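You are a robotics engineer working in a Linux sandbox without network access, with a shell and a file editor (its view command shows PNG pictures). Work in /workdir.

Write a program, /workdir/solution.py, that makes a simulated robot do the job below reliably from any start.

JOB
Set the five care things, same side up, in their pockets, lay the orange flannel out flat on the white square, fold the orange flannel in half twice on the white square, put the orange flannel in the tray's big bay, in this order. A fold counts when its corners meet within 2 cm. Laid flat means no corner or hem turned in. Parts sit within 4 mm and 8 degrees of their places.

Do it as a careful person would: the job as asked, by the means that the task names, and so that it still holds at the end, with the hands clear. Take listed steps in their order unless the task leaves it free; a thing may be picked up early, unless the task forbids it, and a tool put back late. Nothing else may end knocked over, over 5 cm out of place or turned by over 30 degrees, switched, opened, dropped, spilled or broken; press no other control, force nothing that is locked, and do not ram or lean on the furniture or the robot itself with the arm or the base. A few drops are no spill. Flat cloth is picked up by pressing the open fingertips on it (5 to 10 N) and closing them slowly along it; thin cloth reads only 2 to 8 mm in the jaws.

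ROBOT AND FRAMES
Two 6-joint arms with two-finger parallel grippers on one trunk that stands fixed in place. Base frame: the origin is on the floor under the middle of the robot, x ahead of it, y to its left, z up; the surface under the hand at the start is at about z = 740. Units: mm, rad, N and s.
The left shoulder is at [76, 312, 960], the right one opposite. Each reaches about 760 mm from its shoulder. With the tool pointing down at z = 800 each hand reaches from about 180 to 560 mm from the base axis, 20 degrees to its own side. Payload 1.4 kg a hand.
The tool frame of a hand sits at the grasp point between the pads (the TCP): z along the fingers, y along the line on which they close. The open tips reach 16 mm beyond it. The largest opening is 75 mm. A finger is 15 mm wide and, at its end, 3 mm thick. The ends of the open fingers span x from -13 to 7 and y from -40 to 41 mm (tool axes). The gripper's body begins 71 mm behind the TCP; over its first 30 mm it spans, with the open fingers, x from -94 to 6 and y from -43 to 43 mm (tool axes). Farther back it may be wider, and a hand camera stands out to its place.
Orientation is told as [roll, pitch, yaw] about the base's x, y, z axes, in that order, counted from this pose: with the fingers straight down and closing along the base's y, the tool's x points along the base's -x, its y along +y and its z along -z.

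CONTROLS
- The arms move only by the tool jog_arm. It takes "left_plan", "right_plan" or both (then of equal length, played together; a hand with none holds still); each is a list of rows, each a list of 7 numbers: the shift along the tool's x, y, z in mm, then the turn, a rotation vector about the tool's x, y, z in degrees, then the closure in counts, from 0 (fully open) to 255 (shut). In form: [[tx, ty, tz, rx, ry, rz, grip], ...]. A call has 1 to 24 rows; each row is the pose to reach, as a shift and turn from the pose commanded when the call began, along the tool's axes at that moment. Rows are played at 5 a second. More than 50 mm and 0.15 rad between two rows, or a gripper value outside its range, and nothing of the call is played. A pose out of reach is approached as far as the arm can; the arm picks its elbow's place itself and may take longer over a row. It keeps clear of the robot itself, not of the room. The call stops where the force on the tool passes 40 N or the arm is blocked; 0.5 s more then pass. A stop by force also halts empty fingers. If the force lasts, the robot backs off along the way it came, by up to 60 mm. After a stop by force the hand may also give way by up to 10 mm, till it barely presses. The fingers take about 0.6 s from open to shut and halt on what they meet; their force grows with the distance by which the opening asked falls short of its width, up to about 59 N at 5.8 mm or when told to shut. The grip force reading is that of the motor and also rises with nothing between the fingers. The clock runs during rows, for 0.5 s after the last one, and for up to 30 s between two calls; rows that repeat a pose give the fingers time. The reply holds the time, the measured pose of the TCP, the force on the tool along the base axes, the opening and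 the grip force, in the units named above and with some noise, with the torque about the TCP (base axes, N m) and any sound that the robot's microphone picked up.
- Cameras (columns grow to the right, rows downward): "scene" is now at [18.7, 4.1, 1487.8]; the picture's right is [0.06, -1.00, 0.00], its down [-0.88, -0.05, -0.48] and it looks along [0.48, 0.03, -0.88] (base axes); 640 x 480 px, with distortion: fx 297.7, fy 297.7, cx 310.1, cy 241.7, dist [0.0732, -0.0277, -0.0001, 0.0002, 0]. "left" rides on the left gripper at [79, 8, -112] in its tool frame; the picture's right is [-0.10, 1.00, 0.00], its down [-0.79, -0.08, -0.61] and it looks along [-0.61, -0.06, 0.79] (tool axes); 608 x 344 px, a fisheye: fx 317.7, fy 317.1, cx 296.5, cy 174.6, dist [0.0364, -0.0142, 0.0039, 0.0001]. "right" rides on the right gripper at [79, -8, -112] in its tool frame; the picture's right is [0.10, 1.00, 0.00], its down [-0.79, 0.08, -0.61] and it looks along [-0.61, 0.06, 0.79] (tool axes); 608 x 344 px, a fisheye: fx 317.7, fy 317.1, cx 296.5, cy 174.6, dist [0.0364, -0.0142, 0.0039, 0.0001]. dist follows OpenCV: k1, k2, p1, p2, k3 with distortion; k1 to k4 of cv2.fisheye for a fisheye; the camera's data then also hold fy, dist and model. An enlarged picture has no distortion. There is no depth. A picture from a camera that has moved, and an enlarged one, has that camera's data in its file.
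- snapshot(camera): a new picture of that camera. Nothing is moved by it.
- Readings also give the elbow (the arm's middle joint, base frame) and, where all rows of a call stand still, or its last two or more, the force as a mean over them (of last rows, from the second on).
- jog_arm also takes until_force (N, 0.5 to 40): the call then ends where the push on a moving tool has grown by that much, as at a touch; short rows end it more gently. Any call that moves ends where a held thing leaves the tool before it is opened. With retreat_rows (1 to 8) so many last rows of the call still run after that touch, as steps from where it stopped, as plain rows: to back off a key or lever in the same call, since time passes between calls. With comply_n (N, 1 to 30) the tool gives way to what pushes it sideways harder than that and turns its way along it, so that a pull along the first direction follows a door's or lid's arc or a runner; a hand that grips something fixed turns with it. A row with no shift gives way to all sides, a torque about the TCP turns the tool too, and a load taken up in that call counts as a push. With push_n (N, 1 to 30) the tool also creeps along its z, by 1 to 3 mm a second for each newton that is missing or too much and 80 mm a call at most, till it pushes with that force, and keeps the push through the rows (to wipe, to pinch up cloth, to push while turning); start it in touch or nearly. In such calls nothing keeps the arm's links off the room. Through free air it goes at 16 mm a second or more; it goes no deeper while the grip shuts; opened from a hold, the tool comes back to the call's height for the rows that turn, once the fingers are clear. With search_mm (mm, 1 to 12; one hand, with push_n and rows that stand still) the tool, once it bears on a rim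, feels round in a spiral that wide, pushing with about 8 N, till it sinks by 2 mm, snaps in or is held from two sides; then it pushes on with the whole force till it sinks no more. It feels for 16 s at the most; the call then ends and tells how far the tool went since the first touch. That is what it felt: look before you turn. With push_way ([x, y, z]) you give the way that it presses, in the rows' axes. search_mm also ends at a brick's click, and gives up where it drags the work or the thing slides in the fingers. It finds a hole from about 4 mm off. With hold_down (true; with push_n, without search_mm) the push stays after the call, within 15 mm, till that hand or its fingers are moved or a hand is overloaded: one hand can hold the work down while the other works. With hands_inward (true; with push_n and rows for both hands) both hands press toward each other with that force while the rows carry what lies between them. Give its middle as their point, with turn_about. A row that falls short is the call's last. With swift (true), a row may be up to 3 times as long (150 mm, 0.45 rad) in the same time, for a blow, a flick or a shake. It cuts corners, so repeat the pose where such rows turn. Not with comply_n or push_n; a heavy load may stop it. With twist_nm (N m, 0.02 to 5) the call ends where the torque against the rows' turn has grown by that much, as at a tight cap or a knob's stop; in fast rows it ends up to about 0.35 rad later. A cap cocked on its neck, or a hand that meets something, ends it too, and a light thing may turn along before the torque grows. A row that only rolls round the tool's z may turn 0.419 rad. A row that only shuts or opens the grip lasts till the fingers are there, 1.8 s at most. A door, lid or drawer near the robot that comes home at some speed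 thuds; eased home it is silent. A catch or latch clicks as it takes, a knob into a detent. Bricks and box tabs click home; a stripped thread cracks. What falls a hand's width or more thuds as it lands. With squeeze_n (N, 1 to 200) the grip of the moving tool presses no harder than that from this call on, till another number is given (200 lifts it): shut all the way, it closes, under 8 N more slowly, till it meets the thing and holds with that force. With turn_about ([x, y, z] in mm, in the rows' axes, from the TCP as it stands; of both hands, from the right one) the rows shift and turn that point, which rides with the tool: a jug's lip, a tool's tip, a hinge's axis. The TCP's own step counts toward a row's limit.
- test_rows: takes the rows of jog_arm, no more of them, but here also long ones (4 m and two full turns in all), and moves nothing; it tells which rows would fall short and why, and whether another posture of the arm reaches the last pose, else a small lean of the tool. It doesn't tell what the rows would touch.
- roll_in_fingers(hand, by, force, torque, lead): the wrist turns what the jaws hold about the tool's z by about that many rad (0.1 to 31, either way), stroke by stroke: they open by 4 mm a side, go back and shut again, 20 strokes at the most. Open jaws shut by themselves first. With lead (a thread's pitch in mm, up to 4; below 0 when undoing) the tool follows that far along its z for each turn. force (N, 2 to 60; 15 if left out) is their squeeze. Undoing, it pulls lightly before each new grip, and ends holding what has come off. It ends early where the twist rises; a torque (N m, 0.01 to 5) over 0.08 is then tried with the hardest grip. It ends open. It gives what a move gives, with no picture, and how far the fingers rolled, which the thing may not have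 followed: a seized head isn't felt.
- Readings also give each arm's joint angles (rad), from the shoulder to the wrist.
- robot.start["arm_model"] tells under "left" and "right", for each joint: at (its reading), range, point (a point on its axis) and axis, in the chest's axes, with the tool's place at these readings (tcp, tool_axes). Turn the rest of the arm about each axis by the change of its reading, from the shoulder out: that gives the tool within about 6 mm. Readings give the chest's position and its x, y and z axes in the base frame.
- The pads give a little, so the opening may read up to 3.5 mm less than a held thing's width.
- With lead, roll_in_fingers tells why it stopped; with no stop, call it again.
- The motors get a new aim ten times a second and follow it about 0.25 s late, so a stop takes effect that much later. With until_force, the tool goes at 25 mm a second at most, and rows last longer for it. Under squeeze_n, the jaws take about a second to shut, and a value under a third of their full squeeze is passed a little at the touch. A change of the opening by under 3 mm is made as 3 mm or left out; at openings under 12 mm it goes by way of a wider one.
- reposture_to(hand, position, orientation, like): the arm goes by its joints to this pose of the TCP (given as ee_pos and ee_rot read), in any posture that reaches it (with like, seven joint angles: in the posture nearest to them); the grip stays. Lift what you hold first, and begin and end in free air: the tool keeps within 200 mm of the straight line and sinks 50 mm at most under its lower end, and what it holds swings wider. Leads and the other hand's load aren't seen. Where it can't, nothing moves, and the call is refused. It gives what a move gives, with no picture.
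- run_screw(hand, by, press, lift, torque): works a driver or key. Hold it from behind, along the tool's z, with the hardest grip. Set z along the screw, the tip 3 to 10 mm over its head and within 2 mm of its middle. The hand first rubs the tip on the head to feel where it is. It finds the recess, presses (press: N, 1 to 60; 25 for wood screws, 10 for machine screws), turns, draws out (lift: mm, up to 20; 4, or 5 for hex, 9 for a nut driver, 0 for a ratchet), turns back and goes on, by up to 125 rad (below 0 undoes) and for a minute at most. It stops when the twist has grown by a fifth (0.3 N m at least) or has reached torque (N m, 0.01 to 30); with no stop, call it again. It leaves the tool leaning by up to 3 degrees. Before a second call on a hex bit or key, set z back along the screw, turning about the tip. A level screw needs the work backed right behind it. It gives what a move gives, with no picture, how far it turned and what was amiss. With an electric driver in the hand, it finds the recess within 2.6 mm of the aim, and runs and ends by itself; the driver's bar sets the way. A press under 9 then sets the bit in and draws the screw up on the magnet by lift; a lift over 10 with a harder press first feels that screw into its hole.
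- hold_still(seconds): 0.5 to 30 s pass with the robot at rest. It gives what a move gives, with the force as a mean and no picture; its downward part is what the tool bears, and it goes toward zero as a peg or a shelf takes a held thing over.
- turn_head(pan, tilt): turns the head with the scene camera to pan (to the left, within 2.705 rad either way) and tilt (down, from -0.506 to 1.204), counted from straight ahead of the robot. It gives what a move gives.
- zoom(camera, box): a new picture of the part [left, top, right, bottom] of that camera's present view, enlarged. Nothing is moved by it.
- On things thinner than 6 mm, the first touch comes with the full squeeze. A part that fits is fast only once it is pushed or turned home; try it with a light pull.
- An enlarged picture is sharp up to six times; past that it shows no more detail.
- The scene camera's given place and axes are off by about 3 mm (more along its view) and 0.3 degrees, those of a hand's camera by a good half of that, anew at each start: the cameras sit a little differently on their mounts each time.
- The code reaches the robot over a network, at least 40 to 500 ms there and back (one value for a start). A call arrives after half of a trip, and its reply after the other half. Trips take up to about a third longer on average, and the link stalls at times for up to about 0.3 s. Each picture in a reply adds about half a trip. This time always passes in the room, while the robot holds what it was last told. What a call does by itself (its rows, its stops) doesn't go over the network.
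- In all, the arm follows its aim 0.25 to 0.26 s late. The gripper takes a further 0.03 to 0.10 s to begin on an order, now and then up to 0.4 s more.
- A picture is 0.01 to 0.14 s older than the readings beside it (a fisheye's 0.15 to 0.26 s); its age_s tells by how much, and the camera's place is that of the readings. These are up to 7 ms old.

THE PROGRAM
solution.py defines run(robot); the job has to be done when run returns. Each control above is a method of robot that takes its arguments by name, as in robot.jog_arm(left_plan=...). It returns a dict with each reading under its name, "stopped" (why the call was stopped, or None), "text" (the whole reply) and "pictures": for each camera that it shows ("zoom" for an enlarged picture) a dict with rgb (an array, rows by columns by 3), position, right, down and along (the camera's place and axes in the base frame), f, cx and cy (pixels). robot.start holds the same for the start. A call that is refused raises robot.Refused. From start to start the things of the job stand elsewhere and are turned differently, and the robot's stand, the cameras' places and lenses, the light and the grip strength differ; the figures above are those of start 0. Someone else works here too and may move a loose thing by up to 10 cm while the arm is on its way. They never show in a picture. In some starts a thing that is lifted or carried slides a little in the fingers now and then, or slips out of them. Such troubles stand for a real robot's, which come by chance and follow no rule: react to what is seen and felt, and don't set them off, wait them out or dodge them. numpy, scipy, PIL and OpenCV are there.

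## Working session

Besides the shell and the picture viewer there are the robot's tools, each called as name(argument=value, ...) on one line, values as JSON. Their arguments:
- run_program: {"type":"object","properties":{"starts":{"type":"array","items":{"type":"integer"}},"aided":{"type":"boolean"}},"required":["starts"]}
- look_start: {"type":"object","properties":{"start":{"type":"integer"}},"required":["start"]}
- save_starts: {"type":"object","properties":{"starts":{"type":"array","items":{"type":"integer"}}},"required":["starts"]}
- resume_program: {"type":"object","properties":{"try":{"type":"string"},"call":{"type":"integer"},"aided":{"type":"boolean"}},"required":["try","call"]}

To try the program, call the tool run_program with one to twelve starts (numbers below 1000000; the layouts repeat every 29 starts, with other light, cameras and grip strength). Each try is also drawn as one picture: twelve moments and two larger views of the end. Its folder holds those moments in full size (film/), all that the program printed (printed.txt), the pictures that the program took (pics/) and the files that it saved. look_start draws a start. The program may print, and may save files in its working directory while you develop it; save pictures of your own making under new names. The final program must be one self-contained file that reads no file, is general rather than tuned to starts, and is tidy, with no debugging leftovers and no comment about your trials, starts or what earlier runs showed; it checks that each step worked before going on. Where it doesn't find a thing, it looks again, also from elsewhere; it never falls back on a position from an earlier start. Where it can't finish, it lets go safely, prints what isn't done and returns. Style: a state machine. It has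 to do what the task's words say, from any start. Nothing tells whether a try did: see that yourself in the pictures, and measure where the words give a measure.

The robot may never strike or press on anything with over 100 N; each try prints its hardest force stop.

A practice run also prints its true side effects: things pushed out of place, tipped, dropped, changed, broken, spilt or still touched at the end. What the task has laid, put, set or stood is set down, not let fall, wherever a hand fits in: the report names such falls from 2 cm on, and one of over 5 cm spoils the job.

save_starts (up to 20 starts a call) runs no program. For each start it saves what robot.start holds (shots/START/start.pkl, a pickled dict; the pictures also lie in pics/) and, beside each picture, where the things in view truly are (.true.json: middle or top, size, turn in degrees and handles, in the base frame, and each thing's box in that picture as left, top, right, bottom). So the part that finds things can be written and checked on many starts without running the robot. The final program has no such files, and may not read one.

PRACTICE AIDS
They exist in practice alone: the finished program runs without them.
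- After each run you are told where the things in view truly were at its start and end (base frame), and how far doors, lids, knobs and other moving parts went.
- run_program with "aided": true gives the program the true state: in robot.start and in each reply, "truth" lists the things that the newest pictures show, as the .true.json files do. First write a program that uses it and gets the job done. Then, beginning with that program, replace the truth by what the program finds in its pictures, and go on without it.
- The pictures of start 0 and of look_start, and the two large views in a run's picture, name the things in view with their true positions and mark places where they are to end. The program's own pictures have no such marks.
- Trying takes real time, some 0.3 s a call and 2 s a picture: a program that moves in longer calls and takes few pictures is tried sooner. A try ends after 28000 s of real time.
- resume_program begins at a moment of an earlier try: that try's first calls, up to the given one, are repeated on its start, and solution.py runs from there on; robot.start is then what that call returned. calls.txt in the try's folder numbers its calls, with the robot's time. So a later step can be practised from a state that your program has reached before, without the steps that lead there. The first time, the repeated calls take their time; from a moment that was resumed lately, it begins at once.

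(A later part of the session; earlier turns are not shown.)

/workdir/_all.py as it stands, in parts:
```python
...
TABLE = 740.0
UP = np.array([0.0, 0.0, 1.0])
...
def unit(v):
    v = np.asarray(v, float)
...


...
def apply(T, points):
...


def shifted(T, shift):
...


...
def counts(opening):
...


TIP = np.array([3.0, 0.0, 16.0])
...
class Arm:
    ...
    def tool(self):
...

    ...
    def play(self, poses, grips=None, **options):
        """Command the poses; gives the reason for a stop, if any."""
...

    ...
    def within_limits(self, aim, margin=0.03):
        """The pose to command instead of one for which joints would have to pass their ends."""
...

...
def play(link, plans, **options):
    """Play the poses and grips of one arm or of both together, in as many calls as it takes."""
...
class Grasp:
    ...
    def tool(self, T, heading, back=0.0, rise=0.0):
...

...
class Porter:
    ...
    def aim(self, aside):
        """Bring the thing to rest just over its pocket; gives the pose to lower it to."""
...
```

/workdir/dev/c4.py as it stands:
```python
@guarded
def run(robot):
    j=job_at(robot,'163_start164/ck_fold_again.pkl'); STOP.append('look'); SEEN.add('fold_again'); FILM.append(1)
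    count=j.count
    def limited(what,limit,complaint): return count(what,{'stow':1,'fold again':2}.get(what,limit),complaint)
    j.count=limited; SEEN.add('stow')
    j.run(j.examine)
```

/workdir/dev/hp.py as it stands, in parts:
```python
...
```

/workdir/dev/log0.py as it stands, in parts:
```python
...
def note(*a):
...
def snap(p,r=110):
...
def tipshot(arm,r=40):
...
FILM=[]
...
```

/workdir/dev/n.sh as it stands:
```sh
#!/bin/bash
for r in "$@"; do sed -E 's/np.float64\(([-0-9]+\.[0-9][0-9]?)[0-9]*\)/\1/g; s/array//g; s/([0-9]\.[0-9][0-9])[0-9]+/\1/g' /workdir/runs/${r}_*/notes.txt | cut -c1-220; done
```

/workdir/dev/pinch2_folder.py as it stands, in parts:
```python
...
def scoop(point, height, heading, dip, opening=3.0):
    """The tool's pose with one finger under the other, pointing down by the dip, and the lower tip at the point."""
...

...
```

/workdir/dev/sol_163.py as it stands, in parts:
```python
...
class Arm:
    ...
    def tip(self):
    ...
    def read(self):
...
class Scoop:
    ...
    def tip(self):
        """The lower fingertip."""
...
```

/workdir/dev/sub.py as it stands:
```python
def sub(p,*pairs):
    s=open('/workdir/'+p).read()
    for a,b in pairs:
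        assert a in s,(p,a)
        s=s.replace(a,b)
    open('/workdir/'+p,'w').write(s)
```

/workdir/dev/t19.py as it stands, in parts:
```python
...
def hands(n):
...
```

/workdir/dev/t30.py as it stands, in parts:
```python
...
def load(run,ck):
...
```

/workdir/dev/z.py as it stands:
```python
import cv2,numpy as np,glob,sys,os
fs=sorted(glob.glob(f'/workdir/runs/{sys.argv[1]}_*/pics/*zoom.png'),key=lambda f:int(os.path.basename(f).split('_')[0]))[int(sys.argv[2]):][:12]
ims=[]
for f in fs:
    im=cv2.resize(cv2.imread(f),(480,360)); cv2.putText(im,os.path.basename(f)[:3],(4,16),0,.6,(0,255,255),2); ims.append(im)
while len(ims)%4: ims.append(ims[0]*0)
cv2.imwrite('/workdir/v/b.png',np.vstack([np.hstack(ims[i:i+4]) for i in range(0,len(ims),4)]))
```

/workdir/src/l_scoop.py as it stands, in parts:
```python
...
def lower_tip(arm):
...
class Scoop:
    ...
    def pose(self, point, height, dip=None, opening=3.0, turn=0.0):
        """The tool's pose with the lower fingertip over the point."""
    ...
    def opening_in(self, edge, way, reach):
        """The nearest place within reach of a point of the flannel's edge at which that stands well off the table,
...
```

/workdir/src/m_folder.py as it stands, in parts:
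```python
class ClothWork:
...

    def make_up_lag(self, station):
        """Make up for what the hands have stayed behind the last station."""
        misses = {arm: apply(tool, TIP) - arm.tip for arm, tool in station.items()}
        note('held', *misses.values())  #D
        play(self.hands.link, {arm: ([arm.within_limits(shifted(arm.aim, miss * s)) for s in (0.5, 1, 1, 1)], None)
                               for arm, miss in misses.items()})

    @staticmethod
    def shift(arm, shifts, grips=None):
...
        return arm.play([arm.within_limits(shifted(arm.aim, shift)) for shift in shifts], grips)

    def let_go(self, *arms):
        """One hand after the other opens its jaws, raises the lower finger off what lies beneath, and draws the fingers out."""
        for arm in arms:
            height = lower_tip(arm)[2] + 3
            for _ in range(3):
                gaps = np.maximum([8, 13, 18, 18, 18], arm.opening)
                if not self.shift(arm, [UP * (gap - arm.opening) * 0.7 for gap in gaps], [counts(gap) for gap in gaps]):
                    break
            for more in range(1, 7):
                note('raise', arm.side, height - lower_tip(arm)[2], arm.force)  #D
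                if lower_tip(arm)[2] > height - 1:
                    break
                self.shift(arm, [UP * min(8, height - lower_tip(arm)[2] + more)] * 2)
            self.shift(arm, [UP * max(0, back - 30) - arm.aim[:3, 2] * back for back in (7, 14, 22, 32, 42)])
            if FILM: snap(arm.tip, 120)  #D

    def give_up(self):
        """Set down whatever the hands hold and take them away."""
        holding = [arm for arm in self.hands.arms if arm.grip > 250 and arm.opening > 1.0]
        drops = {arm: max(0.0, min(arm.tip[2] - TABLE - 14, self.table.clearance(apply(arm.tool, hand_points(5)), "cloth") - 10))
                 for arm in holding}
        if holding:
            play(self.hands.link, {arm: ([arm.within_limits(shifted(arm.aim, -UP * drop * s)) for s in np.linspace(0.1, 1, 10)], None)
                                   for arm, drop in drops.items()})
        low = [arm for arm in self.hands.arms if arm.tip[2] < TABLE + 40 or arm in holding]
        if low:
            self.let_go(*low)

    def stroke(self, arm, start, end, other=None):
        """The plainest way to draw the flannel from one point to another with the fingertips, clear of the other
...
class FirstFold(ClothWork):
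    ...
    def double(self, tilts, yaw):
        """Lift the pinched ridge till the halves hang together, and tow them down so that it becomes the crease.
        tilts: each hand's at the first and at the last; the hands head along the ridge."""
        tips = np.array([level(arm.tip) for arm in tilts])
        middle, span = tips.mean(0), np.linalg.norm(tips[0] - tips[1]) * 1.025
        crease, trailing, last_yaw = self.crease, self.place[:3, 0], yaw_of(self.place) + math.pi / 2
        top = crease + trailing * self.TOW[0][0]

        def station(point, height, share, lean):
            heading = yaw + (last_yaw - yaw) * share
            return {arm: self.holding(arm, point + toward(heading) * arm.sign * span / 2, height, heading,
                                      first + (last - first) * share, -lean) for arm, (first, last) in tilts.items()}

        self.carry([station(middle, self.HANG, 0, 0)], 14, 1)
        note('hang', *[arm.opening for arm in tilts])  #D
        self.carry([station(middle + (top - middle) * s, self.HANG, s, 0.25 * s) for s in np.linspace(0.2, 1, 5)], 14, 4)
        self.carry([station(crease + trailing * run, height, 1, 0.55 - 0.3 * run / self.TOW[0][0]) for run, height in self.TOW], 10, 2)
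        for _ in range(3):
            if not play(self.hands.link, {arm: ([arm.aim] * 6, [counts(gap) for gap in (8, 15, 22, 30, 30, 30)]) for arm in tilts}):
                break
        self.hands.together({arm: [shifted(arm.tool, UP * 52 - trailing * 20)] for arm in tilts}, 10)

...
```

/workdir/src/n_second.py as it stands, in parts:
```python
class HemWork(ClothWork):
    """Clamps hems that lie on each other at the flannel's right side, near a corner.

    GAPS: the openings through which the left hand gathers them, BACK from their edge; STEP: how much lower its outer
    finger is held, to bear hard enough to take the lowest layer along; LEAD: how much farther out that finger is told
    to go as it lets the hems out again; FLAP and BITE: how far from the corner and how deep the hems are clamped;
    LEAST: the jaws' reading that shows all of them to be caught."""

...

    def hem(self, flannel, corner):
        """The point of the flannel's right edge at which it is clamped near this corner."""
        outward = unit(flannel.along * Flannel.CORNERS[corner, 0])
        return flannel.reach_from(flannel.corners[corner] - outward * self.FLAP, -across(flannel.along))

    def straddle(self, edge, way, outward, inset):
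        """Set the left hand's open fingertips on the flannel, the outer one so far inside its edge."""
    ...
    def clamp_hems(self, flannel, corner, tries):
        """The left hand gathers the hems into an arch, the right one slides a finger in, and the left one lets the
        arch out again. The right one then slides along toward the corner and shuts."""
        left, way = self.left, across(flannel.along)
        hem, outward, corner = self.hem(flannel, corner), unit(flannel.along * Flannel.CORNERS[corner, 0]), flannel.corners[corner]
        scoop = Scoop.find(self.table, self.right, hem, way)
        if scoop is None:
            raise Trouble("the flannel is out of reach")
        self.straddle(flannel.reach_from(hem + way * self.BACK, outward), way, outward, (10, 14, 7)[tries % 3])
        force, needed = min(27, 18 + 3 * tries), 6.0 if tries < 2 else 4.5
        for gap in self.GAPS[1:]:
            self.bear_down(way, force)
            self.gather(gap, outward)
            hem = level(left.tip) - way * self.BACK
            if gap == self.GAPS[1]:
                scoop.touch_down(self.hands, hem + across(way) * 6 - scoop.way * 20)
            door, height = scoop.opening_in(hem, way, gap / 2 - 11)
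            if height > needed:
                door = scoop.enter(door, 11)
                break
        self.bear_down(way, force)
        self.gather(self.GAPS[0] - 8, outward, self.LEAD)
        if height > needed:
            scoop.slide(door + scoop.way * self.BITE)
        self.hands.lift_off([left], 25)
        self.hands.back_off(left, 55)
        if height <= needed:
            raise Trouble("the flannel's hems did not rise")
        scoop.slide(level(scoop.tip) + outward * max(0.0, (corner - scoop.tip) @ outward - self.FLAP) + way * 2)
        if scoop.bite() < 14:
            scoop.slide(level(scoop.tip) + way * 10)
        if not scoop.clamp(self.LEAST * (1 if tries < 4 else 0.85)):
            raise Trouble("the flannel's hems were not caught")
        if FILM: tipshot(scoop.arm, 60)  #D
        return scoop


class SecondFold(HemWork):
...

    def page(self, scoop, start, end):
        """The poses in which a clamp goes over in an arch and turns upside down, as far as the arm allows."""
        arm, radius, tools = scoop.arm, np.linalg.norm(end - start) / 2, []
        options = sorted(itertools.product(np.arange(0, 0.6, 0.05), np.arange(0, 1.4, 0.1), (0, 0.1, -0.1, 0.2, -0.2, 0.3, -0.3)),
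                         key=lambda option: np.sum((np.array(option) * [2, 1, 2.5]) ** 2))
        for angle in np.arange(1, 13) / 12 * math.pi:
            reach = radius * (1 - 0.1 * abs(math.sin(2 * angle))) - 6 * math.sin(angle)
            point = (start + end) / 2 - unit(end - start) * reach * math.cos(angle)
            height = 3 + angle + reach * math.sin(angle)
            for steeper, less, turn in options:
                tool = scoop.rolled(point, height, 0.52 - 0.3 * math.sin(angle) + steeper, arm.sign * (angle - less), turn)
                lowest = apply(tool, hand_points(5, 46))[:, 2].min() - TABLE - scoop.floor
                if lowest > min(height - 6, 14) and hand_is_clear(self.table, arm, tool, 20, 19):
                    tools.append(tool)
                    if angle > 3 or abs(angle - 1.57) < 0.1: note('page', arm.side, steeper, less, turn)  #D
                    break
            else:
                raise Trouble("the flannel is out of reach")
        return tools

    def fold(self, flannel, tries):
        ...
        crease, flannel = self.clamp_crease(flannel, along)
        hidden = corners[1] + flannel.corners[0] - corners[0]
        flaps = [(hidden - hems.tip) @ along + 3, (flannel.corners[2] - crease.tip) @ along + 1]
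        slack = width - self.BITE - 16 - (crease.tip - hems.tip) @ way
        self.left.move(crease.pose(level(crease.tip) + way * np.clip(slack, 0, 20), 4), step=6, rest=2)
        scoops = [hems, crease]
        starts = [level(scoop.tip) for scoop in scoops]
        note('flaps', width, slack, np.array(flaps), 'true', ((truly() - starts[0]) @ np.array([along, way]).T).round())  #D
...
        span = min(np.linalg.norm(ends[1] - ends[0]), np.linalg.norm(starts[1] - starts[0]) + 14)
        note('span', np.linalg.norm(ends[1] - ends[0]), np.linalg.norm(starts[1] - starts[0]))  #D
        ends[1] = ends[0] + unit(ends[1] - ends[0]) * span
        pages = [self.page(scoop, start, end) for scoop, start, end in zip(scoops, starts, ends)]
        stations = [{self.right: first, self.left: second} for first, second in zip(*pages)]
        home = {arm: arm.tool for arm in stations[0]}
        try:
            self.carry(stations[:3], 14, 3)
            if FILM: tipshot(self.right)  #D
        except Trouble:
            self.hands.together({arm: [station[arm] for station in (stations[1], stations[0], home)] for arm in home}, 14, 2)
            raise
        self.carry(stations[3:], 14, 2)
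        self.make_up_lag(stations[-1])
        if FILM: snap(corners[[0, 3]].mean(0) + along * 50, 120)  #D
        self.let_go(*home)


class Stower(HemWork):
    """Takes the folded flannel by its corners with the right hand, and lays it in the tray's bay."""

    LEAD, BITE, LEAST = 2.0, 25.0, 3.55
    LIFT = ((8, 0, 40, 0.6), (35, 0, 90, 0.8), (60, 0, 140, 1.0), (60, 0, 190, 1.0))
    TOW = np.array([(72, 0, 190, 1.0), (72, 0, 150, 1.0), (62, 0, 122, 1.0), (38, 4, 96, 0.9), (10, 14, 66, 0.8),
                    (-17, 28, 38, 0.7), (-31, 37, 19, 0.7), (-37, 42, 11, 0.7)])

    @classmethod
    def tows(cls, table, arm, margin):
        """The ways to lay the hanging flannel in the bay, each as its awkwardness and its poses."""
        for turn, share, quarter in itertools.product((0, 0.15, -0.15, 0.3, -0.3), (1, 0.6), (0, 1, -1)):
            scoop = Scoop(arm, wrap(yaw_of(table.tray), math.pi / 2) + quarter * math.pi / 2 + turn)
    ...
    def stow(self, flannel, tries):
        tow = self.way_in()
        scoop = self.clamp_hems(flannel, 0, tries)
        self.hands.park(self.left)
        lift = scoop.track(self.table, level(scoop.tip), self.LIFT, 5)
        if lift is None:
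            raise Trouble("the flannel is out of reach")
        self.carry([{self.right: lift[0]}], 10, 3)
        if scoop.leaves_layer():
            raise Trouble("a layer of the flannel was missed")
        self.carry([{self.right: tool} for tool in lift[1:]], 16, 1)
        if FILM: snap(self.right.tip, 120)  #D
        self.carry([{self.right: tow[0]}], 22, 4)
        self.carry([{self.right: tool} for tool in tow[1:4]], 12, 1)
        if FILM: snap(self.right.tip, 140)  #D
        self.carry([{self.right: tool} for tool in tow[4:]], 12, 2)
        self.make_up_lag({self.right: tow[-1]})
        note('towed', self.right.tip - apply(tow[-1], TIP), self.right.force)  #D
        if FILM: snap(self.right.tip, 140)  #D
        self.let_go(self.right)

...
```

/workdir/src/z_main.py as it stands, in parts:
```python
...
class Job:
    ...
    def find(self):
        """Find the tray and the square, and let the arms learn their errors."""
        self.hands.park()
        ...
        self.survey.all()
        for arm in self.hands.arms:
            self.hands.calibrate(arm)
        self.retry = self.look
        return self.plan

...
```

View /workdir/v/a.png

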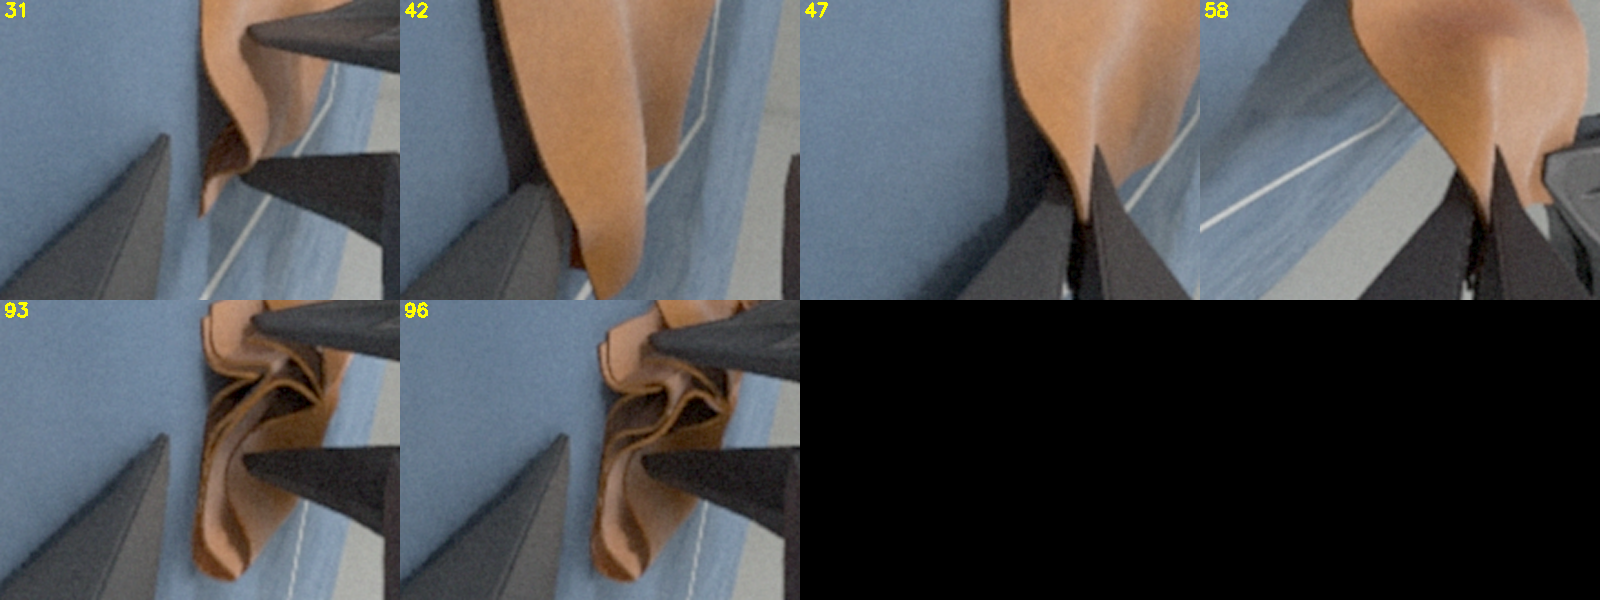

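View /workdir/v/b.png

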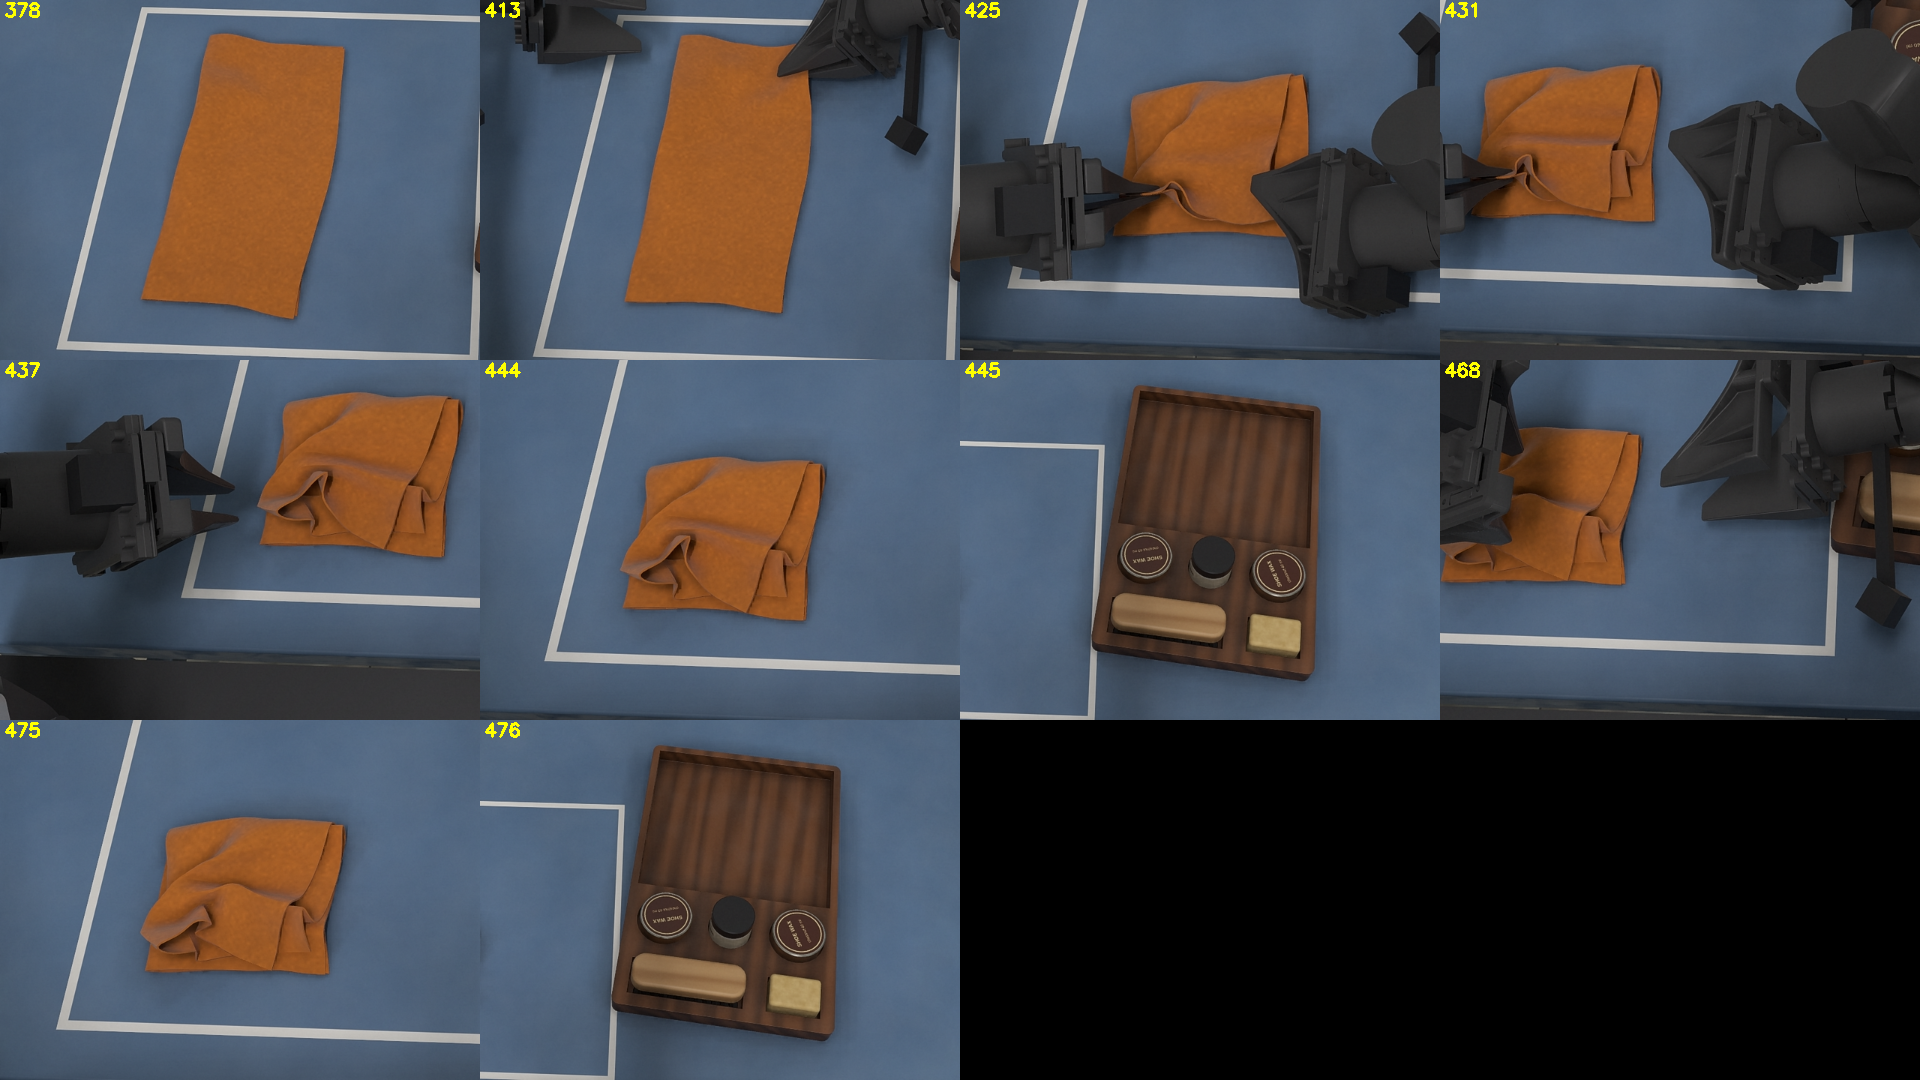

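```bash
cd /workdir; cat > dev/t44.py <<'E'
exec(open('/workdir/dev/t30.py').read().split("if __name__")[0])
for run,ck,a,b in (('165_start164','164_start164/ck_stow.pkl',55,73),('164_start164','164_start164/ck_stow.pkl',183,202),('150_start128','148_start128/ck_stow.pkl',56,66),('159_start116','159_start116/ck_stow.pkl',80,89),('163_start164','163_start164/ck_stow.pkl',364,373)):
    j,goto,LG=load(run,ck); L,R=j.hands.arms; print(run)
    for c in range(a,b):
        if LG[c-1][0]!='jog_arm': continue
        goto(c); print(c,'L',L.tip.round().tolist(),lower_tip(L)[2].round(),L.opening,np.round(L.force).tolist(),' R',R.tip.round().tolist(),lower_tip(R)[2].round(),R.opening,np.round(R.force).tolist(),'span',np.linalg.norm(L.tip-R.tip).round())
E
python3 dev/t44.py; grep -n "def let_go" -A14 dev/sol_163.py | head -20
```

```text
165_start164
55 L [520.0, 255.0, 742.0] 741.0 2.5 [1.0, 1.0, 0.0]  R [498.0, 186.0, 752.0] 751.0 2.5 [-0.0, -0.0, 2.0] span 73.0
56 L [519.0, 260.0, 743.0] 742.0 2.5 [-1.0, -3.0, -0.0]  R [498.0, 186.0, 752.0] 751.0 2.5 [-0.0, 1.0, 2.0] span 77.0
57 L [474.0, 259.0, 805.0] 804.0 2.5 [2.0, -1.0, -2.0]  R [459.0, 184.0, 799.0] 798.0 2.5 [3.0, 4.0, -1.0] span 76.0
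59 L [364.0, 258.0, 830.0] 830.0 2.5 [1.0, -2.0, -2.0]  R [366.0, 183.0, 818.0] 818.0 2.5 [2.0, 4.0, -0.0] span 76.0
60 L [301.0, 249.0, 752.0] 752.0 2.5 [-1.0, -3.0, 7.0]  R [313.0, 184.0, 762.0] 761.0 2.5 [-0.0, 2.0, 3.0] span 66.0
61 L [301.0, 254.0, 751.0] 751.0 2.5 [-1.0, -8.0, 8.0]  R [313.0, 180.0, 763.0] 762.0 2.5 [-0.0, 9.0, 1.0] span 76.0
63 L [304.0, 260.0, 748.0] 748.0 2.5 [-1.0, -3.0, 8.0]  R [316.0, 174.0, 764.0] 756.0 17.9 [-0.0, 2.0, -0.0] span 88.0
64 L [305.0, 260.0, 748.0] 747.0 2.5 [-2.0, -3.0, 8.0]  R [317.0, 169.0, 765.0] 757.0 17.9 [-0.0, 2.0, -1.0] span 93.0
65 L [305.0, 261.0, 747.0] 747.0 2.5 [-1.0, -3.0, 8.0]  R [316.0, 167.0, 769.0] 761.0 17.9 [1.0, 0.0, -2.0] span 97.0
66 L [305.0, 261.0, 747.0] 747.0 2.5 [-1.0, -2.0, 8.0]  R [316.0, 167.0, 776.0] 768.0 17.9 [1.0, 1.0, -2.0] span 99.0
67 L [305.0, 261.0, 747.0] 747.0 2.5 [-2.0, -3.0, 7.0]  R [315.0, 129.0, 808.0] 800.0 17.9 [0.0, 2.0, -2.0] span 145.0
69 L [306.0, 274.0, 750.0] 746.0 17.9 [1.0, -1.0, 0.0]  R [315.0, 129.0, 807.0] 799.0 17.9 [0.0, 1.0, -2.0] span 156.0
70 L [303.0, 275.0, 751.0] 748.0 18.2 [0.0, 0.0, -1.0]  R [315.0, 129.0, 807.0] 799.0 17.9 [1.0, 0.0, -2.0] span 157.0
71 L [303.0, 275.0, 755.0] 752.0 18.2 [0.0, 0.0, -1.0]  R [315.0, 129.0, 807.0] 799.0 17.9 [-1.0, 1.0, -1.0] span 155.0
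72 L [282.0, 303.0, 791.0] 789.0 18.2 [-1.0, 0.0, -1.0]  R [315.0, 128.0, 807.0] 799.0 17.9 [0.0, 0.0, -2.0] span 179.0
164_start164
183 L [524.0, 267.0, 743.0] 742.0 2.5 [-1.0, -0.0, 1.0]  R [509.0, 196.0, 754.0] 753.0 2.5 [0.0, 0.0, 2.0] span 74.0
184 L [523.0, 278.0, 746.0] 745.0 2.5 [-3.0, -4.0, 1.0]  R [508.0, 196.0, 754.0] 753.0 2.5 [1.0, 2.0, 2.0] span 83.0
185 L [477.0, 269.0, 808.0] 807.0 2.5 [0.0, -1.0, -1.0]  R [470.0, 192.0, 804.0] 803.0 2.5 [2.0, 4.0, -1.0] span 77.0
187 L [368.0, 255.0, 831.0] 830.0 2.5 [1.0, 1.0, -1.0]  R [369.0, 187.0, 826.0] 825.0 2.5 [1.0, 3.0, -2.0] span 69.0
188 L [311.0, 243.0, 752.0] 751.0 2.5 [-0.0, -1.0, 5.0]  R [316.0, 184.0, 763.0] 762.0 2.5 [-1.0, -0.0, 3.0] span 60.0
189 L [310.0, 246.0, 750.0] 750.0 2.5 [1.0, -4.0, 7.0]  R [312.0, 182.0, 761.0] 760.0 2.5 [1.0, 3.0, 4.0] span 65.0
191 L [310.0, 246.0, 750.0] 750.0 2.5 [1.0, -3.0, 7.0]  R [309.0, 180.0, 764.0] 756.0 17.6 [1.0, 2.0, -0.0] span 68.0
192 L [309.0, 246.0, 750.0] 750.0 2.5 [1.0, -3.0, 7.0]  R [307.0, 176.0, 765.0] 757.0 17.9 [1.0, 2.0, -2.0] span 72.0
193 L [309.0, 246.0, 750.0] 750.0 2.5 [1.0, -2.0, 7.0]  R [306.0, 174.0, 770.0] 763.0 17.9 [1.0, 1.0, -1.0] span 75.0
195 L [310.0, 246.0, 750.0] 749.0 2.5 [1.0, -3.0, 7.0]  R [309.0, 136.0, 802.0] 794.0 17.9 [0.0, 1.0, -1.0] span 122.0
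197 L [301.0, 256.0, 751.0] 747.0 17.6 [1.0, -0.0, -1.0]  R [308.0, 135.0, 801.0] 793.0 17.9 [0.0, 1.0, -2.0] span 131.0
198 L [298.0, 256.0, 755.0] 751.0 17.9 [-0.0, -0.0, -1.0]  R [308.0, 135.0, 801.0] 793.0 17.9 [-0.0, 1.0, -2.0] span 130.0
199 L [299.0, 256.0, 758.0] 754.0 17.9 [-1.0, -0.0, -2.0]  R [308.0, 135.0, 801.0] 793.0 17.9 [0.0, 1.0, -1.0] span 128.0
201 L [278.0, 286.0, 793.0] 790.0 17.9 [0.0, 0.0, -2.0]  R [308.0, 135.0, 801.0] 793.0 17.9 [1.0, 1.0, -1.0] span 154.0
150_start128
56 L [511.0, 173.0, 742.0] 741.0 2.5 [-1.0, -0.0, 0.0]  R [490.0, 93.0, 749.0] 748.0 2.5 [-1.0, -0.0, 3.0] span 83.0
57 L [512.0, 178.0, 743.0] 742.0 2.5 [1.0, -0.0, 0.0]  R [490.0, 93.0, 749.0] 748.0 2.5 [-1.0, 0.0, 4.0] span 88.0
58 L [465.0, 174.0, 807.0] 806.0 2.5 [2.0, -0.0, -1.0]  R [452.0, 90.0, 796.0] 795.0 2.5 [2.0, 2.0, -1.0] span 86.0
60 L [354.0, 167.0, 832.0] 832.0 2.5 [1.0, 0.0, -2.0]  R [360.0, 84.0, 814.0] 813.0 2.5 [1.0, 2.0, -1.0] span 84.0
61 L [289.0, 156.0, 751.0] 751.0 2.5 [-1.0, -1.0, 4.0]  R [307.0, 83.0, 752.0] 751.0 2.5 [-0.0, 1.0, 1.0] span 76.0
62 L [292.0, 161.0, 751.0] 751.0 2.5 [-1.0, -5.0, 3.0]  R [308.0, 82.0, 754.0] 753.0 2.5 [-0.0, 5.0, -1.0] span 80.0
64 L [290.0, 206.0, 788.0] 782.0 23.1 [-1.0, -1.0, -1.0]  R [314.0, 41.0, 789.0] 780.0 20.6 [0.0, 1.0, -2.0] span 167.0
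65 L [283.0, 206.0, 786.0] 781.0 23.1 [1.0, 0.0, -1.0]  R [358.0, -504.0, 865.0] 865.0 20.6 [1.0, -1.0, -1.0] span 718.0
159_start116
80 L [518.0, 240.0, 746.0] 745.0 2.4 [1.0, 1.0, 1.0]  R [497.0, 165.0, 749.0] 748.0 2.5 [0.0, -1.0, 3.0] span 79.0
81 L [518.0, 247.0, 749.0] 748.0 2.4 [-2.0, -3.0, 1.0]  R [497.0, 165.0, 749.0] 748.0 2.5 [0.0, 0.0, 3.0] span 85.0
82 L [471.0, 246.0, 810.0] 809.0 2.4 [2.0, -0.0, -2.0]  R [458.0, 164.0, 795.0] 794.0 2.5 [2.0, 3.0, -1.0] span 84.0
84 L [358.0, 242.0, 834.0] 834.0 2.5 [0.0, -1.0, -0.0]  R [360.0, 164.0, 819.0] 818.0 2.4 [2.0, 2.0, -1.0] span 79.0
85 L [298.0, 238.0, 752.0] 752.0 2.4 [-1.0, -2.0, 2.0]  R [308.0, 167.0, 758.0] 757.0 2.4 [-0.0, 1.0, 2.0] span 72.0
86 L [294.0, 241.0, 751.0] 751.0 2.4 [-0.0, -5.0, 2.0]  R [302.0, 163.0, 758.0] 756.0 2.4 [-0.0, 4.0, 3.0] span 78.0
87 L [277.0, 284.0, 790.0] 787.0 22.9 [-0.0, -1.0, 0.0]  R [302.0, 118.0, 782.0] 773.0 20.4 [-0.0, 0.0, -2.0] span 168.0
88 L [271.0, 282.0, 790.0] 787.0 22.9 [-1.0, -1.0, -1.0]  R [445.0, -424.0, 837.0] 836.0 20.4 [0.0, -1.0, -1.0] span 728.0
163_start164
364 L [515.0, 253.0, 741.0] 740.0 2.5 [2.0, 1.0, 0.0]  R [495.0, 179.0, 755.0] 753.0 2.5 [-1.0, -1.0, 3.0] span 77.0
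365 L [515.0, 262.0, 743.0] 742.0 2.5 [0.0, -2.0, -0.0]  R [495.0, 179.0, 754.0] 753.0 2.5 [-1.0, 0.0, 3.0] span 85.0
366 L [469.0, 259.0, 803.0] 802.0 2.5 [1.0, -1.0, -2.0]  R [455.0, 178.0, 801.0] 800.0 2.5 [3.0, 3.0, -2.0] span 82.0
368 L [361.0, 253.0, 826.0] 826.0 2.5 [-0.0, -0.0, -1.0]  R [360.0, 176.0, 818.0] 817.0 2.5 [2.0, 3.0, -2.0] span 78.0
369 L [302.0, 244.0, 748.0] 747.0 2.5 [-2.0, -1.0, 6.0]  R [307.0, 180.0, 761.0] 759.0 2.5 [0.0, 1.0, 2.0] span 65.0
370 L [302.0, 249.0, 748.0] 747.0 2.5 [-1.0, -7.0, 4.0]  R [308.0, 177.0, 763.0] 762.0 2.5 [0.0, 6.0, 2.0] span 74.0
371 L [277.0, 292.0, 786.0] 782.0 22.7 [-0.0, -0.0, -1.0]  R [307.0, 128.0, 786.0] 777.0 22.4 [0.0, 0.0, -2.0] span 167.0
372 L [277.0, 292.0, 786.0] 782.0 22.7 [0.0, -0.0, -2.0]  R [428.0, -446.0, 854.0] 853.0 22.4 [-0.0, -0.0, -2.0] span 757.0
1882:    def let_go(self):
1883-        self.thing.T, self.thing.pocket, self.hold = self.leg.goal, self.leg.pocket, None
1884-        self.arm.set_opening(self.grasp.width + self.grasp.SPARE_TO_LEAVE, 3, 1)
1885-        self.hands.back_off(self.arm, self.grasp.BACK)
1886-
1887-    def give_up(self):
1888-        """End the leg safely. A thing that is still in the jaws is set down, back where it stood if that can be."""
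1889-        arm = self.arm
1890-        if self.hold is not None:
1891-            arm.set_opening(0, 1, 4)
1892-        if not self.holding():
1893-            arm.set_opening(max(arm.opening, min(75.0, arm.opening + 10) if arm.opening > 8 else 0), 2)
1894-            self.hands.back_off(arm, 30)
1895-            return
1896-        try:
--
2216:    def let_go(self, *arms):
2217-        """Open the jaws without pressing the lower finger down, and draw the fingers out along themselves."""
2218-        steps = ((8, 4, 0), (14, 8, 0), (20, 11, 0), (22, 13, 0), (22, 13, 0), (22, 12, 7), (22, 10, 14), (22, 8, 22), (22, 8, 32), (22, 20, 42))
2219-        for _ in range(3):
```

```bash
cd /workdir; python3 - <<'E'
exec(open('/workdir/dev/sub.py').read())
s=open('src/m_folder.py').read()
a=s.index("    def make_up_lag"); b=s.index("    def give_up")
s=s[:a]+'''    @staticmethod
    def shift(arm, shifts, grips=None):
        """Take a hand through these shifts from its present aim; gives why it was stopped, if it was."""
        return arm.play([arm.within_limits(shifted(arm.aim, shift)) for shift in shifts], grips)

    def make_up_lag(self, arm, tool):
        """Make up for what a hand has stayed behind this pose."""
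        miss = apply(tool, TIP) - arm.tip
        self.shift(arm, [miss * s for s in (0.5, 1, 1, 1)])
        note('held', miss, apply(tool, TIP) - arm.tip, arm.force)  #D

    def let_go(self, arm):
        """Open the jaws, raise the hand till it is seen to come off what lies beneath, and draw the fingers out."""
        for _ in range(3):
            gaps = np.maximum([8, 13, 17, 17, 17], arm.opening)
            if not self.shift(arm, [UP * (gap - arm.opening) * 0.8 for gap in gaps], [counts(gap) for gap in gaps]):
                break
        height = arm.tip[2]
        for _ in range(8):
            self.shift(arm, [UP * 4.5] * 2)
            note('raised', arm.side, arm.tip[2] - height, arm.tip, arm.force)  #D
            if arm.tip[2] > height + 1.5:
                break
        self.shift(arm, [UP * max(0, back - 32) - arm.aim[:3, 2] * back for back in (7, 14, 22, 32, 44)])
        if FILM: snap(arm.tip + arm.tool[:3, 2] * 60, 120)  #D

'''+s[b:]
s=s.replace('''        low = [arm for arm in self.hands.arms if arm.tip[2] < TABLE + 40 or arm in holding]
        if low:
            self.let_go(*low)
''','''        for arm in self.hands.arms:
            if arm.tip[2] < TABLE + 40 or arm in holding:
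                self.let_go(arm)
''')
open('src/m_folder.py','w').write(s)
sub('src/n_second.py',
("""    LEAST: the jaws' reading that shows all of them to be caught.""","""    ARCH: the height at which a finger gets under them; LEAST: the jaws' reading that shows all of them to be caught."""),
("    GAPS, BACK, STEP, LEAD, FLAP, BITE, LEAST = (68, 49, 42), 25.0, 2.0, 5.0, 20.0, 28.0, 2.15","    GAPS, BACK, STEP, LEAD, FLAP, BITE, ARCH, LEAST = (68, 49, 42), 25.0, 2.0, 5.0, 20.0, 28.0, 6.0, 2.15"),
("6.0 if tries < 2 else 4.5","self.ARCH * (1 if tries < 2 else 0.85)"),
("    LEAD, BITE, LEAST = 2.0, 25.0, 3.55\n","    LEAD, BITE, ARCH, LEAST = 2.0, 25.0, 5.2, 3.55\n"),
("scoop.opening_in(hem, way, gap / 2 - 11)","scoop.opening_in(hem + outward * 2.5, way, gap / 2 - 8.5)"),
("    def page(self, scoop, start, end):\n","    def page(self, scoop, start, end, last_height):\n"),
("height = 3 + angle + reach * math.sin(angle)","height = 3 + (last_height - 3) * angle / math.pi + reach * math.sin(angle)"),
("""        ends = [near + along * flap + way * depth for near, flap, depth in zip(flannel.corners[[0, 3]], flaps, (self.BITE - 4, -12))]
        span = min(np.linalg.norm(ends[1] - ends[0]), np.linalg.norm(starts[1] - starts[0]) + 14)
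        note('span', np.linalg.norm(ends[1] - ends[0]), np.linalg.norm(starts[1] - starts[0]))  #D
        ends[1] = ends[0] + unit(ends[1] - ends[0]) * span
        pages = [self.page(scoop, start, end) for scoop, start, end in zip(scoops, starts, ends)]
""","""        ends = [near + along * flap + way * depth for near, flap, depth in zip(flannel.corners[[0, 3]], flaps, (self.BITE - 4, -16))]
        ends[1] = ends[0] + unit(ends[1] - ends[0]) * (np.linalg.norm(starts[1] - starts[0]) - 1)
        pages = list(map(self.page, scoops, starts, ends, (5, 13)))
"""),
("""        self.make_up_lag(stations[-1])
        if FILM: snap(corners[[0, 3]].mean(0) + along * 50, 120)  #D
        self.let_go(*home)
""","""        if FILM: snap(corners[[0, 3]].mean(0) + along * 50, 120)  #D
        self.let_go(self.left)
        self.make_up_lag(self.right, stations[-1][self.right])
        self.let_go(self.right)
"""),
("self.make_up_lag({self.right: tow[-1]})","self.make_up_lag(self.right, tow[-1])"),
("            if FILM: tipshot(self.right)  #D\n",""),
("        if FILM: tipshot(scoop.arm, 60)  #D\n",""),
("        if FILM: snap(self.right.tip, 120)  #D\n",""),
("        if FILM: snap(self.right.tip, 140)  #D\n        self.carry","        self.carry"),
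)
E
sed -i "s/'stow':1/'stow':2/" dev/c4.py; dev/mk.sh dev/log0.py src/z_main.py dev/c4.py
```

```text
(no output)
```

resume_program(try="163_start164", call=315, aided=true)

```text
start 164: the program ran to its end; ended at 852 s after 130 calls; force stops 0; side effects: none; picture: runs/166_start164/film.png
truly, at the start (base frame, mm): wooden care tray middle [458.0, -107.0, 751.0], turned 173.0 degrees; small wax tin middle [571.0, 559.0, 753.0], turned 170.0 degrees; crepe eraser middle [468.0, -336.0, 754.0], turned 92.0 degrees; small wax tin middle [406.0, -428.0, 753.0], turned -24.0 degrees; cream jar middle [623.0, 393.0, 764.0], turned -155.0 degrees; welt brush middle [371.0, 363.0, 758.0], turned 146.0 degrees; orange flannel middle [502.0, 209.0, 749.0], its own corners [[412.0, 119.0, 741.0], [550.0, 56.0, 743.0], [595.0, 300.0, 741.0], [449.0, 358.0, 741.0]], 57% lying open; white square top [397.0, 180.0, 740.0], turned -90.0 degrees; tray's big bay top [523.0, -115.0, 745.0], turned 173.0 degrees
truly, at the end (base frame, mm): wooden care tray middle [458.0, -108.0, 751.0], turned 173.0 degrees; small wax tin middle [400.0, -33.0, 762.0], turned 101.0 degrees; crepe eraser middle [318.0, -159.0, 763.0], turned 173.0 degrees; small wax tin middle [384.0, -168.0, 762.0], turned 19.0 degrees; cream jar middle [391.0, -99.0, 773.0], turned 143.0 degrees; welt brush middle [329.0, -55.0, 767.0], turned -6.0 degrees; orange flannel middle [511.0, -116.0, 752.0], its own corners [[450.0, -168.0, 746.0], [444.0, -165.0, 749.0], [470.0, -186.0, 748.0], [460.0, -172.0, 751.0]], 27% lying open; white square top [397.0, 180.0, 740.0], turned -90.0 degrees; tray's big bay top [523.0, -116.0, 745.0], turned 173.0 degrees
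EXC
```

```bash
cd /workdir; dev/n.sh 166 | grep -v -E 'borne|pressed|sight' | cut -c1-200 | sed -n 6,80p; python3 dev/hp.py 166 20 130; cp v/o.png v/a.png; python3 dev/z.py 166 3
```

```text
[9] STATE examine 630.2
[16] flannel [[269.0, 158.0], [521.0, 145.0], [532.0, 266.0], [278.0, 282.0]] [0, 130, -2, 127, 72, 78] 179 TRUE1 gaps [-2, 2] [-3, -2] at [[264.0, 160.0, 741.0], [522.0, 149.0, 741.0]]
[16] STATE fold_again 643.7
[27] gathered 47.9 [483.8, 168.48, 739.54] [3.5, 2.5, 12.1] None
[31] opening 9.0 8.73 [-14.0, -14.0, 0.5, 1.0, 2.0, 2.0, 2.0, 2.5, 3.0, 4.5, 7.0, 10.5, 7.5, 5.5, 2.0, 0.0, -0.5, -0.5, -1.0] 27.19
[32] slid None 8.95 1.3 -1.42 [-2.21, -3.08, 3.0]
[33] slid None 8.95 1.01 -3.03 [-1.13, -5.14, 4.3]
[37] gathered 59.9 [483.84, 168.54, 739.25] [-4.4, 2.2, 15.5] None
[38] slid None 8.95 -0.85 -0.73 [-2.76, -7.07, 4.67]
[41] slid None 8.95 3.6 6.14 [-5.53, -2.56, 3.55]
[42] bite 26.0
[44] shut right 2.5 53.1 None
[47] flannel [[282.0, 150.0], [536.0, 171.0], [544.0, 277.0], [284.0, 276.0]] [-3, 145, -8, 126, 65, 84] 177 TRUE1 gaps [-2, 2] [3, -10] at [[278.0, 152.0, 741.0], [525.0, 167.0, 751.0]]
[50] slid None -2.88 0.08 -1.59 [1.01, 3.78, 1.72]
[52] shut left 2.5 53.3 None
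[53] flaps 125.13 9.07 [42.44, 19.13] true [[-217.0, -47.0], [-219.0, -45.0], [32.0, -28.0], [29.0, -18.0]]
[53] page right 0.15 0.0 0
[53] page right 0.0 0.0 0
[53] page left 0.0 0.1 0
[53] page left 0.2 0.9 0.2
[57] snap TRUE2 max 28 rel [-3, 2] [15, 7] [13, 17] at [279.0, 151.0, 741.0]
[59] raised left 4.02 [305.78, 243.13, 766.65] [0.5, -0.4, -2.2]
[61] snap TRUE2 max 28 rel [-3, 2] [15, 7] [13, 17] at [279.0, 151.0, 741.0]
[62] held [0.63, -7.68, -3.85] [-1.43, -2.31, -3.5] [-0.58, 0.69, 3.92]
[64] raised right 0.41 [325.6, 170.49, 763.98] [0.3, 0.3, -0.9]
[65] raised right 1.11 [324.59, 167.54, 764.69] [0.6, 2.1, -1.4]
[66] raised right 5.14 [324.6, 166.68, 768.71] [0.5, 0.8, -1.3]
[68] snap TRUE2 max 23 rel [-3, 1] [16, -11] [4, 9] at [281.0, 139.0, 741.0]
[68] STATE examine 735.0
[75] flannel [[282.0, 138.0], [410.0, 145.0], [375.0, 268.0], [277.0, 262.0]] [124, 124, 154, 127, 196, 179] 124 TRUE2 max 23 rel [-3, 1] [16, -11] [4, 9] at [281.0, 139.0, 741.0]
[75] STATE stow 750.2
[76] tray [459.96, -111.21] 172.99 0.9
[80] STATE examine 765.8
[84] flannel [[364.0, 169.0], [491.0, 169.0], [467.0, 294.0], [366.0, 294.0]] [125, 125, 151, 127, 195, 179] 125 TRUE2 max 32 rel [-3, 1] [25, -14] [13, 5] at [361.0, 172.0, 741.0]
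[84] STATE stow 769.7
[85] tray [459.96, -111.21] 172.98 0.9
[85] tow -0.8 12
[94] gathered 47.9 [415.51, 185.88, 742.13] [-3.9, 2.2, 10.7] None
[98] opening 12.0 8.09 [-1.5, -1.0, 0.0, 1.5, 3.0, 2.0, 2.0, 2.0, 2.5, 2.5, 4.0, 6.5, 9.5, 7.5, 3.0, 2.0, 1.5, 1.5, 4.5] 34.72
[99] slid None 10.3 -0.14 -2.17 [-0.89, -3.24, 2.88]
[100] slid None 10.3 -0.67 -3.33 [-0.72, -6.35, 4.49]
[103] gathered 60.2 [417.86, 184.96, 742.79] [2.3, 4.0, 16.4] None
[104] slid None 10.3 -0.86 -3.74 [-2.03, -9.07, 5.94]
[107] slid None 10.3 2.79 -7.77 [3.67, -0.38, 3.49]
[108] bite 11.0
[109] slid None 10.3 2.81 -2.46 [-0.54, -4.78, 6.3]
[111] shut right 4.2 43.3 None
[115] beneath 0.0 4.2
[120] held [-5.56, -9.14, -0.58] [-0.38, -1.15, -0.08] [3.57, 2.05, 4.53]
[120] towed [0.38, 1.15, 0.08] [3.57, 2.05, 4.53]
[121] snap TRUE2 max 35 rel [-7, 6] [20, -12] [8, 3] at [453.0, -163.0, 763.0]
[123] raised right 1.51 [473.28, -157.79, 755.32] [2.4, 0.4, -0.7]
[125] snap TRUE2 max 33 rel [-6, 3] [20, -18] [10, -4] at [450.0, -168.0, 746.0]
[125] STATE examine 846.9
[129] flannel [[452.0, -171.0], [583.0, -180.0], [582.0, -58.0], [472.0, -44.0]] [121, 130, 142, 124, 184, 182] 132 TRUE2 max 33 rel [-6, 3] [20, -18] [10, -4] at [450.0, -168.0, 746.0]
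[129] STATE check_bay 851.4
[130] tray [459.93, -111.24] 172.99 0.91
[130] out of bay [0.0, 0.0, 0.0]
[130] STATE look 851.4
[130] Traceback (most recent call last):
  File "solution.py", line 2753, in run
    try: body(robot)
         ~~~~^^^^^^^
  File "solution.py", line 3061, in run
    j.run(j.examine)
    ~~~~~^^^^^^^^^^^
  File "solution.py", line 2872, in run
    stage(self, state)  #D
    ~~~~~^^^^^^^^^^^^^
  File "solution.py", line 2839, in stage
    if n in STOP: raise Halt(n)
                  ^^^^^^^^^^^^^
<run_path>.Halt: look
```

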